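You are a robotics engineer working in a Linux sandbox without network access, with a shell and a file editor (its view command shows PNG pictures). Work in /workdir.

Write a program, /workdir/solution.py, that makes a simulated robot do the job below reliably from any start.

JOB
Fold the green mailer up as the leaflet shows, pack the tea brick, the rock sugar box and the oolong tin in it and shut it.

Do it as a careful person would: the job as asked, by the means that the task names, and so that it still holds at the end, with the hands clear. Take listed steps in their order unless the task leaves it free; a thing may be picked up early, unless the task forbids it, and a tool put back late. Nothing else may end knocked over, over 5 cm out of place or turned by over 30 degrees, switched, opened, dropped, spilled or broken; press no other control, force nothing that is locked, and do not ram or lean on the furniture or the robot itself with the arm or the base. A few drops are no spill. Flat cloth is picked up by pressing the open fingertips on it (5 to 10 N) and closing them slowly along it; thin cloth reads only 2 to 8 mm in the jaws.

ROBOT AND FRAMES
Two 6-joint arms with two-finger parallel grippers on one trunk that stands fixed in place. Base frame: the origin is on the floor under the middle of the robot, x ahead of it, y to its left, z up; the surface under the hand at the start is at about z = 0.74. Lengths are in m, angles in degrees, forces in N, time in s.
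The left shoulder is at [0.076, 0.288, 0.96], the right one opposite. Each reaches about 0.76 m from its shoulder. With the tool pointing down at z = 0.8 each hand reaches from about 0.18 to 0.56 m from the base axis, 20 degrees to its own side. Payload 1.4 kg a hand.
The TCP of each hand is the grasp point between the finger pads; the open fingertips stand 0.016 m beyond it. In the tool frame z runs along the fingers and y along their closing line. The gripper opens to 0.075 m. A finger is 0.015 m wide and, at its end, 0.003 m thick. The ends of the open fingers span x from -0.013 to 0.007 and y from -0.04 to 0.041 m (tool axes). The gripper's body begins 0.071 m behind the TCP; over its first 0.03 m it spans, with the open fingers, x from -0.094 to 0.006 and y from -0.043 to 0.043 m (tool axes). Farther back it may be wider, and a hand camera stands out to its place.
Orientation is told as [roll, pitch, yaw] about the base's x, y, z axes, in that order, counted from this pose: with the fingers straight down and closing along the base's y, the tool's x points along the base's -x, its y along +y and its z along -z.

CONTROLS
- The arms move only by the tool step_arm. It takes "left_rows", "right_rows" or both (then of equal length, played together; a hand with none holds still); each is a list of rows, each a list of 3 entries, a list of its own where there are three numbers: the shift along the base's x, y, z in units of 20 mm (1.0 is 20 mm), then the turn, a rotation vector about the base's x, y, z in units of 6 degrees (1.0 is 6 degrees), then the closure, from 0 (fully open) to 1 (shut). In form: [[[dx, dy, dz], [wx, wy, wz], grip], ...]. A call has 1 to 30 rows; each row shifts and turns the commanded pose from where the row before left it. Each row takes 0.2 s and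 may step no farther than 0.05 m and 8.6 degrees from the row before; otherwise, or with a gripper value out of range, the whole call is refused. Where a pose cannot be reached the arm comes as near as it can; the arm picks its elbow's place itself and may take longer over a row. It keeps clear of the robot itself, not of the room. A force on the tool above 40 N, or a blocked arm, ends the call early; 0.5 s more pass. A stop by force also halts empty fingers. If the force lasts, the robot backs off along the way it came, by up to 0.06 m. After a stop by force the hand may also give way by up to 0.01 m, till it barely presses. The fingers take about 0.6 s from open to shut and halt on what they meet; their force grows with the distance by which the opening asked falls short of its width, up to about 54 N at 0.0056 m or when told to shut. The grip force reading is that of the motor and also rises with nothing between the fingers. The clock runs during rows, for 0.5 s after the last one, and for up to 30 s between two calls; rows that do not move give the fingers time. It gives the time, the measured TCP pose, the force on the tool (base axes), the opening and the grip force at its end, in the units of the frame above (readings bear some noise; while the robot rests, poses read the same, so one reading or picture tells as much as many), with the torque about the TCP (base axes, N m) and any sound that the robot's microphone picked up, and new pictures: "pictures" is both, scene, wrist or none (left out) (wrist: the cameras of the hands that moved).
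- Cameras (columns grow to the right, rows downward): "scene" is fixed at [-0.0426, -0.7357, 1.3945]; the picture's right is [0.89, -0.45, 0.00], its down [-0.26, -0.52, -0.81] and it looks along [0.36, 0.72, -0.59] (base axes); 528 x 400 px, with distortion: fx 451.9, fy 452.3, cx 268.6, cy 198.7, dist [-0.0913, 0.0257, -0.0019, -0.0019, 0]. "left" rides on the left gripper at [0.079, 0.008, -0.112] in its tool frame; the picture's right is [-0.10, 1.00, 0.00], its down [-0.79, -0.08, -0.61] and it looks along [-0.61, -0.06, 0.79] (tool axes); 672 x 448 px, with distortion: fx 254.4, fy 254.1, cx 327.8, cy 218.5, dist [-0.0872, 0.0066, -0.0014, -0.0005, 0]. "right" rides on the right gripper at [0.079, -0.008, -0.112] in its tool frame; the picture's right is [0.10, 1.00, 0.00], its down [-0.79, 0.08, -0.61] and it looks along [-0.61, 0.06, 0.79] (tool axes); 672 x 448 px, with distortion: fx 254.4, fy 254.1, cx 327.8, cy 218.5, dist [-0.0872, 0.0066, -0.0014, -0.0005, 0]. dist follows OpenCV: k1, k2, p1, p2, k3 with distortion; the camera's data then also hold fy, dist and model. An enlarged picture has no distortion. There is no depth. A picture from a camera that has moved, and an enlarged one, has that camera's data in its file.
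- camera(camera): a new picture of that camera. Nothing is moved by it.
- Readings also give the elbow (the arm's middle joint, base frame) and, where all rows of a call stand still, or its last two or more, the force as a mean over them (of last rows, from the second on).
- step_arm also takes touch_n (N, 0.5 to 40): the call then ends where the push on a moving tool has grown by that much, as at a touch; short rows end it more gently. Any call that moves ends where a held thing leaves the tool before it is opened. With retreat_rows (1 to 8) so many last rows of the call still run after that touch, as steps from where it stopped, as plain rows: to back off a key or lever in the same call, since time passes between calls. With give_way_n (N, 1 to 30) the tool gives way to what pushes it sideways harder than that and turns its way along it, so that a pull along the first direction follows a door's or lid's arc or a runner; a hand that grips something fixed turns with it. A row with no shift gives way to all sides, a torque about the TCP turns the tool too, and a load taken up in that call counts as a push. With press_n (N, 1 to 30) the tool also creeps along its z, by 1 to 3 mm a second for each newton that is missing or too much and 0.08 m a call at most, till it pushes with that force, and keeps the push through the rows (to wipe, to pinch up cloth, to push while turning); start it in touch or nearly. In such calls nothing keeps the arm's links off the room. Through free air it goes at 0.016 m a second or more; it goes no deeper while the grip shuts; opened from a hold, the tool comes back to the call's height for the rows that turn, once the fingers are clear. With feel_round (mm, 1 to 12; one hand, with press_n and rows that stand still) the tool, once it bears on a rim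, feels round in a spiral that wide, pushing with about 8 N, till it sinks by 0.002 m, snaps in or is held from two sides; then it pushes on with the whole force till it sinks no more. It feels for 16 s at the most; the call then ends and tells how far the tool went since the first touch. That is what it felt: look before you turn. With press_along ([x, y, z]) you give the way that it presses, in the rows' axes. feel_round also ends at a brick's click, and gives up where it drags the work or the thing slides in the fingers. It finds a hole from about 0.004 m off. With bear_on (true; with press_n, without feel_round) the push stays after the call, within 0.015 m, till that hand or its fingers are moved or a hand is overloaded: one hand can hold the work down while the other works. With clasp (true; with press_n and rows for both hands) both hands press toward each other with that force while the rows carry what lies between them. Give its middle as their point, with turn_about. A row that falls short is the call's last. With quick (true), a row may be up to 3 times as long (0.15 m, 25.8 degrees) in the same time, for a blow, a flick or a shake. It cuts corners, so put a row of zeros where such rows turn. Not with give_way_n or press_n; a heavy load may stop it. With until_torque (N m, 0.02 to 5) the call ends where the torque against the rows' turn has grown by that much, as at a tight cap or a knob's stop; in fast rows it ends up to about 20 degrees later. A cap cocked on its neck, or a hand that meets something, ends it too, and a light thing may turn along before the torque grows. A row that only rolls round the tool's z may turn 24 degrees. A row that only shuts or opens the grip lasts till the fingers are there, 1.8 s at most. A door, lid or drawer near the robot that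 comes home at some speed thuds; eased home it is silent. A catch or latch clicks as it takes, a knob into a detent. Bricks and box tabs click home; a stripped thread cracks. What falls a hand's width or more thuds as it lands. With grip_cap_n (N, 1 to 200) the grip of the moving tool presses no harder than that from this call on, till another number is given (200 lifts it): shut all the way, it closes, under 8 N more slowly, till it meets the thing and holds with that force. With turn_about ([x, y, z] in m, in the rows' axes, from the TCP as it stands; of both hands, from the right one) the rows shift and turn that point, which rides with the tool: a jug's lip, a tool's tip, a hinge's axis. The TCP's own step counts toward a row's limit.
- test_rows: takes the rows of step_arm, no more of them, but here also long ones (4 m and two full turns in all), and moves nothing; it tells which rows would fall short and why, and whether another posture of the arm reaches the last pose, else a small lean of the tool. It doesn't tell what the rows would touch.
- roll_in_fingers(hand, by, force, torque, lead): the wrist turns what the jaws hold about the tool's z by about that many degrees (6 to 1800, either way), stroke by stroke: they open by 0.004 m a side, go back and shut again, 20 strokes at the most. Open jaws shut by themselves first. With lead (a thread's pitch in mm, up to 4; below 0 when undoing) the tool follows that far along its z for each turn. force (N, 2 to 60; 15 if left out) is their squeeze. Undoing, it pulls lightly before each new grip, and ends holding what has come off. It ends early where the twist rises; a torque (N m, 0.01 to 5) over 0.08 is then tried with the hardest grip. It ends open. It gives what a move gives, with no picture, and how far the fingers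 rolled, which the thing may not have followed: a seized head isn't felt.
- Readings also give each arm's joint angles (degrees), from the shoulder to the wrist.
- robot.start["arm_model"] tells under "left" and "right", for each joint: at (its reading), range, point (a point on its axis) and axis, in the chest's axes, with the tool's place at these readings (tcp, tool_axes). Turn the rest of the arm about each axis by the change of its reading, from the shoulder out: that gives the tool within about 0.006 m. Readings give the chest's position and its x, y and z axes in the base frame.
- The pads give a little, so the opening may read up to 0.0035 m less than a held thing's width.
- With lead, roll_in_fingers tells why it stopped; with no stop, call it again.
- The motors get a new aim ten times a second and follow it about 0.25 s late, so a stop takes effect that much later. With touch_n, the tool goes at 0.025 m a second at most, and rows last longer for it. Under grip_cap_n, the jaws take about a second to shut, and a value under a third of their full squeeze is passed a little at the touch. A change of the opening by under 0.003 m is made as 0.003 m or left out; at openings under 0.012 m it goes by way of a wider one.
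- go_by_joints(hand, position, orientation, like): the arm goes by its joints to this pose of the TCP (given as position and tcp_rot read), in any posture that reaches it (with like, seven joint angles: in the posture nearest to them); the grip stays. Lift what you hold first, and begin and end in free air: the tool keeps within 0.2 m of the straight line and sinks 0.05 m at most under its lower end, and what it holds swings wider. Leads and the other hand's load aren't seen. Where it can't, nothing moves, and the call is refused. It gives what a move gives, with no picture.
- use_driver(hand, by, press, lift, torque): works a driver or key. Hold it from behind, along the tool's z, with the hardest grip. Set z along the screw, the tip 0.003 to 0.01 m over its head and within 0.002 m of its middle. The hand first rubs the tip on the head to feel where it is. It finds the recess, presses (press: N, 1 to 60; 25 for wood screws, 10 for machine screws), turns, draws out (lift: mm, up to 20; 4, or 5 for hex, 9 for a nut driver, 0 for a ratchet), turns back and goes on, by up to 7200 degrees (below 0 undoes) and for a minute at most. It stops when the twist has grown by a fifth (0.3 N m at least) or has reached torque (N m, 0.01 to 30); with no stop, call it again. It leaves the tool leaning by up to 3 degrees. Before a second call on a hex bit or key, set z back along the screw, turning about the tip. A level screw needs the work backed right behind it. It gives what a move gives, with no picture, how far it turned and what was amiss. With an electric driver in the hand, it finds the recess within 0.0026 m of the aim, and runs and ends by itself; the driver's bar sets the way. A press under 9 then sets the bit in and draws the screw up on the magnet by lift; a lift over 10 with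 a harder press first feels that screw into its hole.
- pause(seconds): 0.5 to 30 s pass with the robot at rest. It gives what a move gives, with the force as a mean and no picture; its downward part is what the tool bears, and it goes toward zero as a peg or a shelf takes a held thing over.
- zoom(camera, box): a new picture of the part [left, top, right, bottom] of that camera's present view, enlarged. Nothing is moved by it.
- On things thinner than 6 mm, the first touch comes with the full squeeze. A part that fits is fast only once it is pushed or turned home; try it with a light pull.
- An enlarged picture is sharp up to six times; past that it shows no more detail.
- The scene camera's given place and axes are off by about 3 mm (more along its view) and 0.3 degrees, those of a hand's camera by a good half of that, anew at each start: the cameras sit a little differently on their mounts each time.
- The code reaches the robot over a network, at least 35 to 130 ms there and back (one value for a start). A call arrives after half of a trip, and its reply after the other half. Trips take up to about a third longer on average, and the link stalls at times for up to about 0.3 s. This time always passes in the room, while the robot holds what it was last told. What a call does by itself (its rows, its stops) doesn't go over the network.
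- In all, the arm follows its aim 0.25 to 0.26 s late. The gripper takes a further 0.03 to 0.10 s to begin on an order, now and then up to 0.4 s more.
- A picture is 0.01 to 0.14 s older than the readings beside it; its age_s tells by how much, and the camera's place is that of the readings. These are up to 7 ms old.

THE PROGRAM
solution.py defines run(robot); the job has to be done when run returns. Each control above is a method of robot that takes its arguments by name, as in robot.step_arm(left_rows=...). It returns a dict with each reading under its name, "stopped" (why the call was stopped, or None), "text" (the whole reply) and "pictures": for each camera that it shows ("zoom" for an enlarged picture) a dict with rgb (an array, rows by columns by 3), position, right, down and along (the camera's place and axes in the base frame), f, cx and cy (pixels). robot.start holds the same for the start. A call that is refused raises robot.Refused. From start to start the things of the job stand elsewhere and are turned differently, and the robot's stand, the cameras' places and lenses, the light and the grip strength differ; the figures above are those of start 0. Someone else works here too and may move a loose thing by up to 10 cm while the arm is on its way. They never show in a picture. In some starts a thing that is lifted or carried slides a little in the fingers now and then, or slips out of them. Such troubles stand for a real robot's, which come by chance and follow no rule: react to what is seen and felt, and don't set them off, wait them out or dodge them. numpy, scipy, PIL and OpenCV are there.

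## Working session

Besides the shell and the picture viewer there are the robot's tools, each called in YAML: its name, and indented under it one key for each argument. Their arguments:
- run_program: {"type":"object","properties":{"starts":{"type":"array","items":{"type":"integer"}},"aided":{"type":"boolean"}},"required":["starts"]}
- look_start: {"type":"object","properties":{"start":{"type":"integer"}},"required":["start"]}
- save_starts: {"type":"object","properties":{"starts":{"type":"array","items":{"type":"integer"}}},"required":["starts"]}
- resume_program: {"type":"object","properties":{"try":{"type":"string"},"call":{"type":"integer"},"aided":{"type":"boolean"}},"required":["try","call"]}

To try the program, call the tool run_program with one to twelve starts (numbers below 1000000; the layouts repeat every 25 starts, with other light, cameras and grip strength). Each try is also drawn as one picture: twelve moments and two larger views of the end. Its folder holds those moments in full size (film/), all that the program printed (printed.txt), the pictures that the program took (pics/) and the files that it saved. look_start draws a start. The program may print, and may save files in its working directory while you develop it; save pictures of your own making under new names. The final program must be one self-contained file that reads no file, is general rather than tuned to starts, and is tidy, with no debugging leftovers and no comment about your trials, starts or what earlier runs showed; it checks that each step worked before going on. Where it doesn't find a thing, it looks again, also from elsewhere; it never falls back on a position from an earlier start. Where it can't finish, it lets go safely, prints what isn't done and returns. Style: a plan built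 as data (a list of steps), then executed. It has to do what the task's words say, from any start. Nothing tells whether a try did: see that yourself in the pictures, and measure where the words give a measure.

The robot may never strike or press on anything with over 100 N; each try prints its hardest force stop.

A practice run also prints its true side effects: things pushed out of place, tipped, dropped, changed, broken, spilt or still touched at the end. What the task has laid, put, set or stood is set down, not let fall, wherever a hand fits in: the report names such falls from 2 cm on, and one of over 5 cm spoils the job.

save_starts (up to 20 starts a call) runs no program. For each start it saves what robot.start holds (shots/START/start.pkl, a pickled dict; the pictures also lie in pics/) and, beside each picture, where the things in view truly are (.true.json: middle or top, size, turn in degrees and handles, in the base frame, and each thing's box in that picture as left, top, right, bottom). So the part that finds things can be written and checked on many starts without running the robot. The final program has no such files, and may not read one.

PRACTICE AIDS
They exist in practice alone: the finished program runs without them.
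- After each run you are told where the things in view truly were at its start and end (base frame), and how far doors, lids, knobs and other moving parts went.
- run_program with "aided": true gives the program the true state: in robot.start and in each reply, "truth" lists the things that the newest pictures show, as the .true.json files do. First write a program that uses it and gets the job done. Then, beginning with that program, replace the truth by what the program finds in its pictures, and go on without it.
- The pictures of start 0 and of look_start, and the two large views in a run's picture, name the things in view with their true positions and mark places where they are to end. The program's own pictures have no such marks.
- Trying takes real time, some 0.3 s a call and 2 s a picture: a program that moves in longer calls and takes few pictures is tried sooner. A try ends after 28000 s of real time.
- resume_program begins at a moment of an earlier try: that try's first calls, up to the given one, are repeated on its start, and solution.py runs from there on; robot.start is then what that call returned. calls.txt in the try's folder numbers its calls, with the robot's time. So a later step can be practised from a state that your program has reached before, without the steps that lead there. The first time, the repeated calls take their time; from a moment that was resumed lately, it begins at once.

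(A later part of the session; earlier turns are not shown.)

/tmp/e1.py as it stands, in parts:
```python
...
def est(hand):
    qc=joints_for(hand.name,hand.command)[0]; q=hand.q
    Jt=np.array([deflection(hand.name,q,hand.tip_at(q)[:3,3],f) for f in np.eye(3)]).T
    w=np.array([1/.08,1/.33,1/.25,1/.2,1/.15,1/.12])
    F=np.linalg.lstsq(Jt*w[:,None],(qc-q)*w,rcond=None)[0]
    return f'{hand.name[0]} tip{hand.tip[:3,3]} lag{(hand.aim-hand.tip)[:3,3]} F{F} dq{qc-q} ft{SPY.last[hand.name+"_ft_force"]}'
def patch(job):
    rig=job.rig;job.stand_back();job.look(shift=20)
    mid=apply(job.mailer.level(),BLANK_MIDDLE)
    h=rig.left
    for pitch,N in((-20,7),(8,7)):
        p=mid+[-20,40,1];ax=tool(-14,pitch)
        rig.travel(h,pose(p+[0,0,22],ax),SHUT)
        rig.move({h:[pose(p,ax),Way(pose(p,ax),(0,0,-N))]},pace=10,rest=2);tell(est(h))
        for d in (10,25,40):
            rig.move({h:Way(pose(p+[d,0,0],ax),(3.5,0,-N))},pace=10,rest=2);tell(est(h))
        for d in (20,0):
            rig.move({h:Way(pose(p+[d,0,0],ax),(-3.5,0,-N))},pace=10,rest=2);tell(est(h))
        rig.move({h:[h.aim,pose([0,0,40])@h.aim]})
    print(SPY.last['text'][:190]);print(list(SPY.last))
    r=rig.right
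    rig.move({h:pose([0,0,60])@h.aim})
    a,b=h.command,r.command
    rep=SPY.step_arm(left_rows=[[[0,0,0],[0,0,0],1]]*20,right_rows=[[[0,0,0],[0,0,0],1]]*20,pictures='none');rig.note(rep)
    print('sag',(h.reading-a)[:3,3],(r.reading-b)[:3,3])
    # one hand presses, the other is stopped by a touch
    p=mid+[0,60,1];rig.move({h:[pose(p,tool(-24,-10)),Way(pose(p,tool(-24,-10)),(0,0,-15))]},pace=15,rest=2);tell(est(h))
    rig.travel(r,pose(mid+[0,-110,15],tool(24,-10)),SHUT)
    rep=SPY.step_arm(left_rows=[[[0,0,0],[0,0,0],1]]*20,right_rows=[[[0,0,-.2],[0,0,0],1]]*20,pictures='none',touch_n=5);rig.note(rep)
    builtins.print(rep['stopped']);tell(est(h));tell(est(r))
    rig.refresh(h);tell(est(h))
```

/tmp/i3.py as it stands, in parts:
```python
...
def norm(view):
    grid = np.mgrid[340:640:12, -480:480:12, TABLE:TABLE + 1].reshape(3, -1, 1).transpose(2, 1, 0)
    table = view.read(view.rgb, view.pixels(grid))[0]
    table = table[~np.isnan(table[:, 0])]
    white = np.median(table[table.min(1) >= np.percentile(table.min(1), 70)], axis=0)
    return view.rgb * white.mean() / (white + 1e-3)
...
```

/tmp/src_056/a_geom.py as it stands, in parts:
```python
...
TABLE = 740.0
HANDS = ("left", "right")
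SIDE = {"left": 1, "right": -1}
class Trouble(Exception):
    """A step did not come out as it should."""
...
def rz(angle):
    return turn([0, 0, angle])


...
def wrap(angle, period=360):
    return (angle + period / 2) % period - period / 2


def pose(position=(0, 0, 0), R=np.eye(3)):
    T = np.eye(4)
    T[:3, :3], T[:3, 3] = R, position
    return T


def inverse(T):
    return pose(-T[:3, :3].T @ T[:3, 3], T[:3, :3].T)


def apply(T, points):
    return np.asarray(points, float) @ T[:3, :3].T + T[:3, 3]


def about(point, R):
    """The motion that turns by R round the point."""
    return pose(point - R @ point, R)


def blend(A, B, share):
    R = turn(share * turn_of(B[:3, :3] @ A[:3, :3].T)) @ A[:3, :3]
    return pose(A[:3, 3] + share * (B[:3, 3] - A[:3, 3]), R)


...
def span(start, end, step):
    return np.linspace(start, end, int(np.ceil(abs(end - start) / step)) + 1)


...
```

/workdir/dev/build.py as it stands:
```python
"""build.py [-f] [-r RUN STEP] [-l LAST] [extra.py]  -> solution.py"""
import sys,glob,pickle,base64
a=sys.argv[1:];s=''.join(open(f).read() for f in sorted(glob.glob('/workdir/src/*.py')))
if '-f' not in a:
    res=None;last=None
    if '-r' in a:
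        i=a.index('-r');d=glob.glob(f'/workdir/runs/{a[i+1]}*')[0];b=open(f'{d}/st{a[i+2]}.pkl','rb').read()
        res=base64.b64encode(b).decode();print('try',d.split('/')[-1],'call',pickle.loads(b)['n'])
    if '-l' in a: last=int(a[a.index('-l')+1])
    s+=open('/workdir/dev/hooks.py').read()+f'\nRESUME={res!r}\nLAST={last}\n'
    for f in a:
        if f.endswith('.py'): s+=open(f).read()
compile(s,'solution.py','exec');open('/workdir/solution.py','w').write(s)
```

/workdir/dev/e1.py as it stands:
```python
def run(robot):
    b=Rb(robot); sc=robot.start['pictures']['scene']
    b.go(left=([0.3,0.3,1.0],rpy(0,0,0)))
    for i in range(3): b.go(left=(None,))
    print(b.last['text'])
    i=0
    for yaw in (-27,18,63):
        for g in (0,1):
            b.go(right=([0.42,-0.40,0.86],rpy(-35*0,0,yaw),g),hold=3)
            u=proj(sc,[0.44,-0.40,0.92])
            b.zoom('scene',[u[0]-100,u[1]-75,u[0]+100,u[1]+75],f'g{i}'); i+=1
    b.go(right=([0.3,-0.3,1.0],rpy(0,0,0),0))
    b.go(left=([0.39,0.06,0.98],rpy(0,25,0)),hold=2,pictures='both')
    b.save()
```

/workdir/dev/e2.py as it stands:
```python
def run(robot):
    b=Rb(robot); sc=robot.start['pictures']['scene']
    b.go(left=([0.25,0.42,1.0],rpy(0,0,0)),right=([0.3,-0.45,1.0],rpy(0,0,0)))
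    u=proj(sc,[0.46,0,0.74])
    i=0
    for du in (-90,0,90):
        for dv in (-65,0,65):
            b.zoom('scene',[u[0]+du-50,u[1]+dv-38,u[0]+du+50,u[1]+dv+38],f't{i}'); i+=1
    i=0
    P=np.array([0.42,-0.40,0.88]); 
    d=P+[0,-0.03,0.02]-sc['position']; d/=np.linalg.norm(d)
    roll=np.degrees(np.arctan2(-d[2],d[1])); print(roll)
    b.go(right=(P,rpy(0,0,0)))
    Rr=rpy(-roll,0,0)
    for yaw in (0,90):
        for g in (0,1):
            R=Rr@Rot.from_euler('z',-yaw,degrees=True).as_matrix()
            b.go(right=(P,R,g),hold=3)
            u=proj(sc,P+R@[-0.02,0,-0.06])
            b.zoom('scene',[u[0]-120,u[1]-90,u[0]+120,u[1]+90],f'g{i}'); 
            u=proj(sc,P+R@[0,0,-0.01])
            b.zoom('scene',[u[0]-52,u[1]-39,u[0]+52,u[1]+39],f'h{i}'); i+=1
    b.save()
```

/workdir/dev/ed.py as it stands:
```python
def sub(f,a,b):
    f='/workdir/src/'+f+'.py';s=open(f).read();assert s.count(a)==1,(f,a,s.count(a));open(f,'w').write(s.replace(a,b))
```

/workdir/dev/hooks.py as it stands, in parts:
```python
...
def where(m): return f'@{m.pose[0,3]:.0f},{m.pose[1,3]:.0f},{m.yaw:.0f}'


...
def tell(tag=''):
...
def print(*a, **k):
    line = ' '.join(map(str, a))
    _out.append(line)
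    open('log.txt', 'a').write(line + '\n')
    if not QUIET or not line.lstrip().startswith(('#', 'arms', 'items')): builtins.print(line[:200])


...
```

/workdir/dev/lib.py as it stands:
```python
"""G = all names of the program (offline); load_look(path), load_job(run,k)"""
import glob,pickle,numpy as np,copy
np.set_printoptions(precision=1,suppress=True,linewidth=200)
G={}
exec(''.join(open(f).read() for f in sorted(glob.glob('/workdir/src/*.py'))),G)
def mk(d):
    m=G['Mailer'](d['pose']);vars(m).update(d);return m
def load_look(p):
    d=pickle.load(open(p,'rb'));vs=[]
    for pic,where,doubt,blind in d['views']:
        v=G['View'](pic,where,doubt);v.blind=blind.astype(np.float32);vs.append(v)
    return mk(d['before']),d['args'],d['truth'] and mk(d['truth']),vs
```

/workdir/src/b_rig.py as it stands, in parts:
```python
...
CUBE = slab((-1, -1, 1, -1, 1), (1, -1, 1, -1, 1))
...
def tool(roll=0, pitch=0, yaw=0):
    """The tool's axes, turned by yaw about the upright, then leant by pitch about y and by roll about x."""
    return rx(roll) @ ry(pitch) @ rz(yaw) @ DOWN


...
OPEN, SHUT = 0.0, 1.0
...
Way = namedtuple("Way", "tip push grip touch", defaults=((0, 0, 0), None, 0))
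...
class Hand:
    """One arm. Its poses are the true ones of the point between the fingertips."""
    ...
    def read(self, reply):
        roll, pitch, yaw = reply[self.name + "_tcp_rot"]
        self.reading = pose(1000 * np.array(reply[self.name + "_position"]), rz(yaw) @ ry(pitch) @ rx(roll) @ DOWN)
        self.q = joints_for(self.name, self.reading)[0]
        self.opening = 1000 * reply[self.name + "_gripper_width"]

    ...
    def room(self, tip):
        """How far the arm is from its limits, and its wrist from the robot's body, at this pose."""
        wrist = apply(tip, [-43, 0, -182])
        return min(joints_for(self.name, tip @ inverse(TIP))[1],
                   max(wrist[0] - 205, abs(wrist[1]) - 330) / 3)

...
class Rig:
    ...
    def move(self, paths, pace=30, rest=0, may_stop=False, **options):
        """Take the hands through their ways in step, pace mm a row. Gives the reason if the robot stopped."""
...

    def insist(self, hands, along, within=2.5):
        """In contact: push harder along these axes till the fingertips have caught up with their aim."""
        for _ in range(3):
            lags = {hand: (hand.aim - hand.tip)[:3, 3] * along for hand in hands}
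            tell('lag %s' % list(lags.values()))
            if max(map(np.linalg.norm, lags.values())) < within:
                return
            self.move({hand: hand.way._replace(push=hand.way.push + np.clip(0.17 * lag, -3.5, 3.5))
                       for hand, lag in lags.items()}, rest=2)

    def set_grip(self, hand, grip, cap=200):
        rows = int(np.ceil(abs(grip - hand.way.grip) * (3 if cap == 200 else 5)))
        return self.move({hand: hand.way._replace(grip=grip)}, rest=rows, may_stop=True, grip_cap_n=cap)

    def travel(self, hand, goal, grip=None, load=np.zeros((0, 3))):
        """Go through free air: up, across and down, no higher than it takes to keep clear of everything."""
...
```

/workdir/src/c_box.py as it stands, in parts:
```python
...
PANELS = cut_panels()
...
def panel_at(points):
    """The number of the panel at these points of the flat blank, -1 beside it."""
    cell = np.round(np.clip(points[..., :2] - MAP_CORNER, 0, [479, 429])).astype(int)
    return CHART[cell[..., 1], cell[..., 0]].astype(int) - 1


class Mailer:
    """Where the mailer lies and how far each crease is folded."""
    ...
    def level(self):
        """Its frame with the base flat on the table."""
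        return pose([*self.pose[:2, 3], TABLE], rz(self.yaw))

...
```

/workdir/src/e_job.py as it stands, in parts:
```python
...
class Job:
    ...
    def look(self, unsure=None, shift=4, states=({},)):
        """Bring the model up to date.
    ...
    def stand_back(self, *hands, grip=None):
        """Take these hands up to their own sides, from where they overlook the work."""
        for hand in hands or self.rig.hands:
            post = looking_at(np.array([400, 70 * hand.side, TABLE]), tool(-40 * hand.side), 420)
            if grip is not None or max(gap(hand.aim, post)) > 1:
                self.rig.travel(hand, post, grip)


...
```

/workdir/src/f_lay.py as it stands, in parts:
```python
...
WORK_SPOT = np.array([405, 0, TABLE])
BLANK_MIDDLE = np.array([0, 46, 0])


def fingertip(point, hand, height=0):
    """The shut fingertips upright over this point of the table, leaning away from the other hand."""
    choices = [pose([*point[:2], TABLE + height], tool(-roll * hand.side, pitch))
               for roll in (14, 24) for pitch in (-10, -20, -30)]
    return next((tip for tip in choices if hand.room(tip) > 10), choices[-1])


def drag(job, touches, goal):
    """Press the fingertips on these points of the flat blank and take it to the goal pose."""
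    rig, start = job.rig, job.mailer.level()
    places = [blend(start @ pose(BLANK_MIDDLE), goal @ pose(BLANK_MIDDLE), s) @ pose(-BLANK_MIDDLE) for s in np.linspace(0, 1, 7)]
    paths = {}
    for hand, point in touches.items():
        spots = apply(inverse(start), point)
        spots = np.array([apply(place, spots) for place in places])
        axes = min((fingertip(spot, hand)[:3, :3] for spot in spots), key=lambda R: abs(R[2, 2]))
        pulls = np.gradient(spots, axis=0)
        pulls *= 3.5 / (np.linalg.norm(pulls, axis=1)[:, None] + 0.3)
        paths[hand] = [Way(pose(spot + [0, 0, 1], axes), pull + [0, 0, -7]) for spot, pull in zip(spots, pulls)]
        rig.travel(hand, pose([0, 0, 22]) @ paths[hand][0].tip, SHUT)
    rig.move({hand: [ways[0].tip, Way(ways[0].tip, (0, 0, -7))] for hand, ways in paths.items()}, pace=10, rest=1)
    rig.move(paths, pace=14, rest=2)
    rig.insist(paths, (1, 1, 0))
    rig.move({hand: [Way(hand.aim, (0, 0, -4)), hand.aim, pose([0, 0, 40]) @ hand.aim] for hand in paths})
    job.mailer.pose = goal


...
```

resume_program:
  try: "058_start2"
  call: 103
  aided: true

```text
start 2: the program ran to its end; ended at 273 s after 27 calls; force stops 0; side effects: none; picture: runs/059_start2/film.png
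truly, at the start (base frame, m): green mailer middle [0.373, 0.136, 0.741], turned -124.0 degrees; tea brick middle [0.568, -0.159, 0.749], turned -163.0 degrees; green mailer inside top [0.376, 0.134, 0.743], turned -124.0 degrees; rock sugar box middle [0.437, -0.325, 0.75], turned 177.0 degrees; oolong tin middle [0.417, 0.387, 0.75], turned 107.0 degrees; green mailer front wall middle [0.3, 0.185, 0.741], turned to 0.0 degrees (shut 90.0, open 0.0); green mailer right front ear middle [0.233, 0.084, 0.741], turned to -0.0 degrees (shut 90.0, open 0.0); green mailer right outer wall middle [0.302, 0.03, 0.741], turned to -0.0 degrees (shut 90.0, open 0.0); green mailer right inner wall middle [0.266, -0.023, 0.741], turned to 0.0 degrees (shut 90.0, open 0.0); green mailer left front ear middle [0.368, 0.285, 0.741], turned to -0.0 degrees (shut 90.0, open 0.0); green mailer right wall top middle [0.284, 0.003, 0.741], turned to 0.0 degrees (shut 90.0, open 0.0); green mailer back wall middle [0.446, 0.087, 0.741], turned to -0.0 degrees (shut 90.0, open 0.0); green mailer left outer wall middle [0.443, 0.242, 0.741], turned to -0.0 degrees (shut 90.0, open 0.0); green mailer right back ear middle [0.378, -0.012, 0.741], turned to 0.0 degrees (shut 90.0, open 0.0); green mailer left wall top middle [0.461, 0.269, 0.741], turned to 0.0 degrees (shut 90.0, open 0.0); green mailer left back ear middle [0.512, 0.189, 0.741], turned to 0.0 degrees (shut 90.0, open 0.0)
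truly, at the end (base frame, m): green mailer middle [0.379, 0.132, 0.742], turned -124.0 degrees; tea brick middle [0.496, -0.384, 0.749], turned 179.0 degrees; green mailer inside top [0.382, 0.13, 0.743], turned -124.0 degrees; rock sugar box middle [0.394, -0.381, 0.75], turned 179.0 degrees; oolong tin middle [0.413, 0.43, 0.75], turned 8.0 degrees; green mailer right back ear middle [0.384, -0.017, 0.742], turned to 0.0 degrees (shut 90.0, open 0.0); green mailer left outer wall middle [0.45, 0.238, 0.742], turned to 0.0 degrees (shut 90.0, open 0.0); green mailer right lid wing middle [0.465, -0.056, 0.742], turned to 0.0 degrees (shut 90.0, open 0.0); green mailer back wall middle [0.452, 0.083, 0.742], turned to -0.0 degrees (shut 90.0, open 0.0); green mailer right outer wall middle [0.308, 0.026, 0.742], turned to 0.0 degrees (shut 90.0, open 0.0); green mailer front wall middle [0.306, 0.181, 0.742], turned to 0.0 degrees (shut 90.0, open 0.0); green mailer left wall top middle [0.468, 0.265, 0.742], turned to 0.0 degrees (shut 90.0, open 0.0); green mailer left back ear middle [0.518, 0.185, 0.742], turned to 0.0 degrees (shut 90.0, open 0.0); green mailer left front ear middle [0.374, 0.281, 0.742], turned to 0.0 degrees (shut 90.0, open 0.0); green mailer right wall top middle [0.29, -0.001, 0.742], turned to 0.0 degrees (shut 90.0, open 0.0); green mailer lid middle [0.524, 0.035, 0.742], turned to 0.0 degrees (shut 90.0, open 0.0)
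truly, parts that move: green mailer front wall turns from 90 (shut) to 0 (open) degrees: 0 at the start, 0 to 0 on the way, 0 at the end; green mailer right front ear turns from 90 (shut) to 0 (open) degrees: -0 at the start, -0 to -0 on the way, 0 at the end; green mailer right outer wall turns from 90 (shut) to 0 (open) degrees: -0 at the start, -0 to -0 on the way, 0 at the end; green mailer right inner wall turns from 90 (shut) to 0 (open) degrees: 0 at the start, 0 to 0 on the way, 0 at the end; green mailer left front ear turns from 90 (shut) to 0 (open) degrees: -0 at the start, -0 to -0 on the way, 0 at the end; green mailer right wall top turns from 90 (shut) to 0 (open) degrees: 0 at the start, 0 to 0 on the way, 0 at the end; green mailer back wall turns from 90 (shut) to 0 (open) degrees: -0 at the start, -0 to -0 on the way, -0 at the end; green mailer left outer wall turns from 90 (shut) to 0 (open) degrees: -0 at the start, -0 to -0 on the way, 0 at the end
] T@392,134,-125
#113 l tip[420.8 165.1 744.3] lag[-2.7 -1.7 -3.3] F[ 4.2 -0.8 -7.7] dq[-0.3  2.1 -0.4 -2.3  2.4 -0.5] ft[-4.0, -0.4, 5.4] T@404,132,-126
#114 l tip[398.6 163.8 743.2] lag[-0.5 -0.4 -2.2] F[-2.5 -0.2 -8. ] dq[ 0.3  2.3  2.2  6.8  0.4 -0.5] ft[3.7, 1.2, 9.0] T@390,133,-125
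#115 l tip[380.9 164.3 743.9] lag[-2.8 -0.8 -2.9] F[-2.9 -0.2 -7.7] dq[ 0.4  2.3  2.   7.4  0.1 -0.5] ft[3.3, 0.0, 6.5] T@376,134,-124
#118 l tip[379.7 165.5 742.4] lag[-1.6 -2.  -1.4] F[ 0.6 -0.5 -7.1] dq[-0.1  2.1  0.8 -2.8  2.  -0.3] ft[-0.9, -0.2, 8.3] T@376,134,-124
#119 l tip[394.3 165.6 743. ] lag[-6.2 -2.2 -2. ] F[ 3.7 -0.5 -6.1] dq[-0.4  1.8 -0.5 -6.6  2.3 -0.4] ft[-3.1, 1.3, 6.3] T@388,133,-124
#120 l tip[408.8 165.7 742.6] lag[-5.7 -2.3 -1.6] F[ 3.6 -0.5 -6.5] dq[-0.3  1.8 -0.5 -6.6  2.5 -0.3] ft[-2.7, 1.6, 9.2] T@399,132,-125
#121 l tip[424.6 165.6 742.5] lag[-6.4 -2.2 -1.5] F[ 3.5 -0.4 -6.4] dq[-0.3  1.9 -0.5 -6.4  2.5 -0.3] ft[-4.5, 0.9, 6.6] T@412,131,-126
#122 l tip[403.6 164.6 743.1] lag[-5.5 -1.1 -2.1] F[-3.3 -0.5 -8.1] dq[ 0.5  2.1  2.1  2.3  1.5 -0.1] ft[3.3, -0.1, 6.6] T@397,132,-125
#123 l tip[383.3 164.8 743.1] lag[-5.2 -1.4 -2.1] F[-3.2 -0.6 -7.9] dq[0.5 2.1 2.  2.3 1.4 0.1] ft[3.1, 0.5, 6.5] T@380,132,-124
time: 252.7
left_position: [0.3941, 0.1498, 0.7979]
left_tcp_rot: [-15.6, 3.9, -2.6]
left_ft_force: [0.2, 0.8, -0.4]
left_wrist_torque: [0.01, 0.0, -0.01]
left_gripper_width: 0.0
left_finger
['stopped', 'text', 'time', 'left_position', 'left_tcp_rot', 'left_ft_force', 'left_wrist_torque', 'left_gripper_width', 'left_finger_force', 'left_joint angles', 'left_elbow', 'right_position', 'righ
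sag [-1.   1.  -3.1] [-0.4 -0.4  1.1]
#127 l tip[396.7 184.9 740.5] lag[ 1.5 -1.4  0.5] F[  1.3  -0.  -13.8] dq[-0.2  3.8  2.   0.6  6.1 -1.7] ft[0.5, 0.6, 16.2] T@379,132,-124
  #129 stopped: stopped in row 6 (right hand): the force on the tool changed by as much as was asked; the commanded p
stopped in row 6 (right hand): the force on the tool changed by as much as was asked; the commanded pose now lies on the row's line, as far along as the tool got
#129 l tip[399.8 181.2 745.4] lag[-1.6  2.2 -4.4] F[  1.7  -0.3 -16.1] dq[-0.2  4.2  2.3  0.6  7.2 -2.1] ft[-0.4, 0.9, 0.7] T@379,132,-124
#129 r tip[400.5  12.5 745.9] lag[-2.4  0.9  9.1] F[-0.9 -0.8  0.2] dq[ 0.2 -1.1 -0.3  1.8  0.3  0.3] ft[1.9, 0.1, 0.2] T@379,132,-124
#130 l tip[399.9 182.3 745. ] lag[-1.8  1.1 -4. ] F[  1.7  -0.3 -15.7] dq[-0.2  4.3  2.3  0.5  6.8 -2.2] ft[0.9, 0.3, 0.2] T@379,132,-124
END
```

```bash
cd /workdir; python3 - <<'E'
s=open('/tmp/e1.py').read()
s=s[:s.index('def patch')]+'''def patch(job):
    rig=job.rig;job.stand_back();job.look(shift=20)
    drag(job,{rig.left:apply(job.mailer.level(),BLANK_MIDDLE)},pose([-10,-90,0])@job.mailer.level())
    for L,roll,pitch,tw,N,ff in((125,14,-10,-30,7,.62),(125,0,-10,-30,7,.62),(125,0,0,30,7,.62),(125,14,-20,30,10,.62),(125,0,-20,-10,10,.62)):
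        job.stand_back();job.look(shift=20)
        mid=apply(job.mailer.level(),BLANK_MIDDLE);paths={}
        tell(f'--- L{L} roll{roll} pitch{pitch} tw{tw} N{N}')
        for h in rig.hands:
            ax=tool(-roll*h.side,pitch)
            paths[h]=[Way(pose(mid+rz(a)@[0,L*h.side,1],ax),rz(a)@[-np.sign(tw)*h.side*ff*N,0,-N]) for a in span(-tw/2,tw/2,5)]
            rig.travel(h,pose([0,0,22])@paths[h][0].tip,SHUT)
        rig.move({h:[w[0].tip,Way(w[0].tip,(0,0,-N))] for h,w in paths.items()},pace=10,rest=1)
        rig.move(paths,pace=14,rest=2)
        for h in rig.hands: tell(est(h)[:95])
        rig.move({h:[Way(h.aim,(0,0,-4)),h.aim,pose([0,0,40])@h.aim] for h in paths})
        job.mailer.pose=about(mid,rz(tw))@job.mailer.pose
'''
open('/tmp/e2.py','w').write(s)
E
python3 dev/build.py -r 058_start2 3 -l 3 /tmp/e2.py
```

```text
try 058_start2 call 103
```

resume_program:
  try: "058_start2"
  call: 103
  aided: true

```text
start 2: the program ran to its end; ended at 352 s after 61 calls; force stops 0; side effects: none; picture: runs/060_start2/film.png
truly, at the start (base frame, m): green mailer middle [0.373, 0.136, 0.741], turned -124.0 degrees; tea brick middle [0.568, -0.159, 0.749], turned -163.0 degrees; green mailer inside top [0.376, 0.134, 0.743], turned -124.0 degrees; rock sugar box middle [0.437, -0.325, 0.75], turned 177.0 degrees; oolong tin middle [0.417, 0.387, 0.75], turned 107.0 degrees; green mailer front wall middle [0.3, 0.185, 0.741], turned to 0.0 degrees (shut 90.0, open 0.0); green mailer right front ear middle [0.233, 0.084, 0.741], turned to -0.0 degrees (shut 90.0, open 0.0); green mailer right outer wall middle [0.302, 0.03, 0.741], turned to -0.0 degrees (shut 90.0, open 0.0); green mailer right inner wall middle [0.266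, -0.023, 0.741], turned to 0.0 degrees (shut 90.0, open 0.0); green mailer left front ear middle [0.368, 0.285, 0.741], turned to -0.0 degrees (shut 90.0, open 0.0); green mailer right wall top middle [0.284, 0.003, 0.741], turned to 0.0 degrees (shut 90.0, open 0.0); green mailer back wall middle [0.446, 0.087, 0.741], turned to -0.0 degrees (shut 90.0, open 0.0); green mailer left outer wall middle [0.443, 0.242, 0.741], turned to -0.0 degrees (shut 90.0, open 0.0); green mailer right back ear middle [0.378, -0.012, 0.741], turned to 0.0 degrees (shut 90.0, open 0.0); green mailer left wall top middle [0.461, 0.269, 0.741], turned to 0.0 degrees (shut 90.0, open 0.0); green mailer left back ear middle [0.512, 0.189, 0.741], turned to 0.0 degrees (shut 90.0, open 0.0)
truly, at the end (base frame, m): green mailer middle [0.383, 0.076, 0.742], turned -132.0 degrees; tea brick middle [0.496, -0.384, 0.749], turned 179.0 degrees; green mailer inside top [0.386, 0.073, 0.743], turned -132.0 degrees; rock sugar box middle [0.394, -0.381, 0.75], turned 179.0 degrees; oolong tin middle [0.413, 0.43, 0.75], turned 8.0 degrees; green mailer right back ear middle [0.365, -0.072, 0.742], turned to 0.0 degrees (shut 90.0, open 0.0); green mailer left outer wall middle [0.469, 0.17, 0.741], turned to -0.0 degrees (shut 90.0, open 0.0); green mailer left front ear middle [0.4, 0.224, 0.742], turned to 0.1 degrees (shut 90.0, open 0.0); green mailer right lid wing middle [0.44, -0.123, 0.742], turned to -0.0 degrees (shut 90.0, open 0.0); green mailer left wall top middle [0.49, 0.194, 0.742], turned to 0.1 degrees (shut 90.0, open 0.0); green mailer left inner wall middle [0.512, 0.217, 0.742], turned to 0.0 degrees (shut 90.0, open 0.0); green mailer back wall middle [0.448, 0.016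, 0.741], turned to -0.0 degrees (shut 90.0, open 0.0); green mailer front wall middle [0.318, 0.135, 0.742], turned to 0.0 degrees (shut 90.0, open 0.0); green mailer right outer wall middle [0.297, -0.019, 0.742], turned to 0.0 degrees (shut 90.0, open 0.0); green mailer lid middle [0.512, -0.042, 0.742], turned to 0.0 degrees (shut 90.0, open 0.0); green mailer left back ear middle [0.528, 0.107, 0.742], turned to 0.1 degrees (shut 90.0, open 0.0)
truly, parts that move: green mailer front wall turns from 90 (shut) to 0 (open) degrees: 0 at the start, 0 to 0 on the way, 0 at the end; green mailer right front ear turns from 90 (shut) to 0 (open) degrees: -0 at the start, -0 to -0 on the way, 0 at the end; green mailer right outer wall turns from 90 (shut) to 0 (open) degrees: -0 at the start, -0 to -0 on the way, 0 at the end; green mailer right inner wall turns from 90 (shut) to 0 (open) degrees: 0 at the start, 0 to 0 on the way, 0 at the end; green mailer left front ear turns from 90 (shut) to 0 (open) degrees: -0 at the start, -0 to 0.1 on the way, 0.1 at the end; green mailer right wall top turns from 90 (shut) to 0 (open) degrees: 0 at the start, 0 to 0 on the way, 0 at the end; green mailer back wall turns from 90 (shut) to 0 (open) degrees: -0 at the start, -0 to -0 on the way, -0 at the end; green mailer left outer wall turns from 90 (shut) to 0 (open) degrees: -0 at the start, -0 to -0 on the way, -0 at the end
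#108 look s630 m0.14 d [-13.9  12. ] 1.8 
#111 lag [([-4.6, -2.3, -0. ])] T@366,73,-123
#112 lag [([-3.4,  1.3, -0. ])] T@366,71,-122
#113 lag [([-3. ,  1.7, -0. ])] T@366,71,-122
#119 look s667 m0.07 d [-11.4  11. ] 0.9 
#119 --- L125 roll14 pitch-10 tw-30 N7 T@365,70,-122
#123 l tip[442.1 177.7 743.8] lag[-16.8   0.3  -2.8] F[ 2.5 -0.7 -4.5] dq[-0.1  1.6 -0.5 -2.5  1.2 - T@376,81,-148
#123 r tip[354.6 -66.2 743. ] lag[ 6.   2.7 -2. ] F[-2.9  2.  -9.8] dq[ 1.   2.3  1.7  4.1 -0.8  0.1 T@376,81,-148
#129 look s612 m0.11 d [-11.4  10.8] 1.8 
#129 --- L125 roll0 pitch-10 tw-30 N7 T@376,81,-148
#133 l tip[426.8 172.3 743.6] lag[-4.3  2.  -2.6] F[ 4.7 -1.2 -7.9] dq[-0.2  1.7 -0.4 -5.9  1.   0.3 T@394,81,-163
#133 r tip[352.3 -66.8 743.2] lag[ 5.5 -0.3 -2.2] F[-2.9  0.9 -8. ] dq[ 0.8  2.1  1.8  2.8 -1.9  0.5 T@394,81,-163
#139 look s630 m0.10 d [-10.7  10.7] 1.1 
#139 --- L125 roll0 pitch0 tw30 N7 T@394,81,-163
#143 l tip[365.7 168.6 743. ] lag[-0.5  0.1 -2. ] F[-3.4 -1.  -7.4] dq[ 0.6  2.1  1.9  3.2 -1.6  0.3 T@387,80,-148
#143 r tip[440.  -68.9 741.7] lag[-10.1  -3.8  -0.7] F[ 3.8  0.6 -6.5] dq[-0.6  1.4  0.3 -6.4  1.8   T@387,80,-148
#149 look s630 m0.11 d [-11.5  10.5] 1.3 
#149 --- L125 roll14 pitch-20 tw30 N10 T@387,80,-148
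#153 l tip[364.  173.3 742.3] lag[ 4.4 -0.5 -1.3] F[ -3.9  -2.3 -13. ] dq[ 1.   3.2  3.  10.  -0.8 - T@377,71,-124
#153 r tip[450.4 -68.3 745.1] lag[-17.3  -0.4  -4.1] F[ 4.6  1.4 -8.7] dq[-0.3  1.9  0.4 -2.4  2.1 - T@377,71,-124
#159 look s647 m0.09 d [-12.    9.6] 1.3 
#159 --- L125 roll0 pitch-20 tw-10 N10 T@377,71,-124
#163 l tip[438.4 177.6 745.4] lag[-23.7   2.7  -4.4] F[ 3.5 -0.6 -6.7] dq[-0.3  1.5 -0.2 -1.6  0.3   T@386,75,-133
#163 r tip[391.9 -70.7 740.5] lag[1.  2.  0.5] F[-5.4  0.8 -8.7] dq[ 1.5  2.7  3.7  7.6 -3.9  0.7] f T@386,75,-133
END
```

```bash
cd /workdir; python3 - <<'E'
import sys;sys.path.insert(0,'dev')
from ed import sub
s=open('src/b_rig.py').read()
a=s.index('    def insist');b=s.index('    def set_grip');open('src/b_rig.py','w').write(s[:a]+s[b:])
s=open('src/f_lay.py').read()
a=s.index('def drag')
s=s[:a]+'''def firm_point(hand, places):
    """Where this hand turns the blank best: far from its middle, near a corner of a panel, and well on the table."""
    points = np.mgrid[-216:217:6, -108:280:6, 0:1].reshape(3, -1).T
    panels = panel_at(points)
    inside = np.all([panel_at(points + 9 * step) == panels for step in CUBE], axis=0) & (panels >= 0)
    boxes = np.array([[extreme([corner[:2] for corner in p.outline], axis=0) for extreme in (np.min, np.max)] for p in PANELS])
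    spread = ((points[:, :2] - boxes[panels, 0]) * (boxes[panels, 1] - points[:, :2])).sum(1)
    x, y, _ = np.array([apply(place, points) for place in places]).T
    aside = (y - [apply(place, BLANK_MIDDLE)[1] for place in places]) * hand.side
    stray = np.max([352 - x, x - 495, 85 - aside, aside - 200, 0 * x], axis=(0, 2))
    return points[np.where(inside, spread / ((points - BLANK_MIDDLE) ** 2 + 1).sum(1) + stray / 20, np.inf).argmin()]


def drag(job, goal, hands):
    """Press the fingertips on the flat blank and take it to the goal pose. One hand only shifts it."""
    rig, start = job.rig, job.mailer.level()
    places = [blend(start @ pose(BLANK_MIDDLE), goal @ pose(BLANK_MIDDLE), s) @ pose(-BLANK_MIDDLE) for s in np.linspace(0, 1, 7)]
    shift = apply(inverse(start), goal[:3, 3])
    paths = {}
    for hand in hands:
        point = firm_point(hand, places) if len(hands) > 1 else BLANK_MIDDLE + 45 * shift / np.linalg.norm(shift)
        spots = np.array([apply(place, point) for place in places])
        axes = min((fingertip(spot, hand)[:3, :3] for spot in spots), key=lambda R: abs(R[2, 2]))
        pulls = np.gradient(spots, axis=0)
        pulls *= 0.48 * DRAG_WEIGHT / (np.linalg.norm(pulls, axis=1)[:, None] + 0.2)
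        paths[hand] = [Way(pose(spot + [0, 0, 1], axes), pull - [0, 0, DRAG_WEIGHT]) for spot, pull in zip(spots, pulls)]
        rig.travel(hand, pose([0, 0, 22]) @ paths[hand][0].tip, SHUT)
    rig.move({hand: [ways[0].tip, Way(ways[0].tip, (0, 0, -DRAG_WEIGHT))] for hand, ways in paths.items()}, pace=10, rest=1)
    rig.move(paths, pace=14, rest=1)
    rig.move({hand: [Way(hand.aim, (0, 0, -4)), hand.aim, pose([0, 0, 40]) @ hand.aim] for hand in paths})
    tell('dragged to %s' % where(Mailer(goal)))
    job.mailer.pose = blend(start, goal, 0.85)


def lay_blank(job, attempt):
    """Bring the blank to the work spot, with its front and back walls to the two hands."""
    rig = job.rig
    for _ in range(8):
        job.stand_back()
        job.look(shift=20)
        now = job.mailer.level()
        middle, twist = apply(now, BLANK_MIDDLE), -wrap(job.mailer.yaw, 180)
        if np.linalg.norm([*(now[:2, 3] - WORK_SPOT[:2]) / [12, 24], twist / 4.5]) < 1 + attempt / 2:
            return
        target = WORK_SPOT + (rz(job.mailer.yaw + twist) @ BLANK_MIDDLE if abs(twist) < 45 else 0)
        shift = target - middle
        if np.linalg.norm(shift) > 75:
            drag(job, pose(shift) @ now, [rig.left if (middle + target)[1] > 0 else rig.right])
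        else:
            drag(job, pose(shift) @ about(middle, rz(np.clip(1.1 * twist, -45, 45))) @ now, rig.hands)
    raise Trouble("the blank doesn't come to lie straight")


'''
s=s.replace("BLANK_MIDDLE = np.array([0, 46, 0])\n","BLANK_MIDDLE = np.array([0, 46, 0])\nDRAG_WEIGHT = 9\n")
s=s.replace('def fingertip(point, hand, height=0):','def fingertip(point, hand):').replace('TABLE + height]','TABLE]')
open('src/f_lay.py','w').write(s)
E
cat > /tmp/q3.py <<'E'
import sys;sys.path.insert(0,'/workdir/dev')
from lib import *
globals().update(G)
H={}
for n in HANDS:
    h=Hand.__new__(Hand);h.name=n;h.side=SIDE[n];h.offset=np.zeros(6);h.opening=3;H[n]=h
for yaw,tw,mx in((90,-45,405),(-90,45,405),(60,-45,405),(45,-45,405),(20,-22,405),(5,-5,405),(-135,-45,340),(170,11,470),(-35,38,340),(80,-45,470)):
    st=pose([mx,0,TABLE],rz(yaw))@pose(-BLANK_MIDDLE);g=pose([405,0,TABLE],rz(yaw+tw))@pose(-BLANK_MIDDLE)
    pl=[blend(st@pose(BLANK_MIDDLE),g@pose(BLANK_MIDDLE),s)@pose(-BLANK_MIDDLE) for s in np.linspace(0,1,7)]
    o=[]
    for h in H.values():
        p=firm_point(h,pl);a,b=apply(pl[0],p),apply(pl[-1],p);o+=[PANELS[panel_at(p)].name,p[:2],a[:2].round(),b[:2].round(),round(min(h.room(fingertip(x,h)) for x in (a,b)))]
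    print(yaw,tw,*o)
E
python3 /tmp/q3.py; python3 dev/build.py
```

```text
90 -45 right back ear [138  72] [379. 138.] [484. 116.] 48 left wall [-144  -42] [ 493. -144.] [ 365. -164.] 47
-90 45 left back ear [-108  102] [461. 108.] [368. 116.] 55 right inner [174  -6] [ 353. -174.] [ 491. -160.] 47
60 -45 right wing [126 180] [352. 176.] [492. 162.] 46 front [ -84 -102] [ 491. -147.] [ 362. -165.] 49
45 -45 lid [ 78 198] [353. 163.] [483. 152.] 47 front [ -48 -108] [ 480. -143.] [ 357. -154.] 49
20 -22 lid [ 78 222] [418. 192.] [489. 173.] 52 front [ -48 -108] [ 413. -161.] [ 352. -152.] 48
5 -5 lid [ 78 222] [467. 182.] [483. 176.] 55 front [ 78 -96] [ 495. -135.] [ 483. -142.] 45
-135 -45 base [-84 -30] [346. 113.] [489.  76.] 40 flap [-18 246] [ 494. -129.] [ 423. -200.] 45
170 11 front [  48 -108] [449. 160.] [354. 153.] 48 flap [ 54 246] [ 382. -188.] [ 354. -201.] 46
-35 38 lid [ 66 222] [495. 106.] [462. 179.] 42 base [ 84 -48] [ 355. -125.] [494. -89.] 40
80 -45 right back ear [138  90] [451. 144.] [493. 115.] 44 left wall [-108   -6] [ 502. -115.] [ 346. -105.] 39
```

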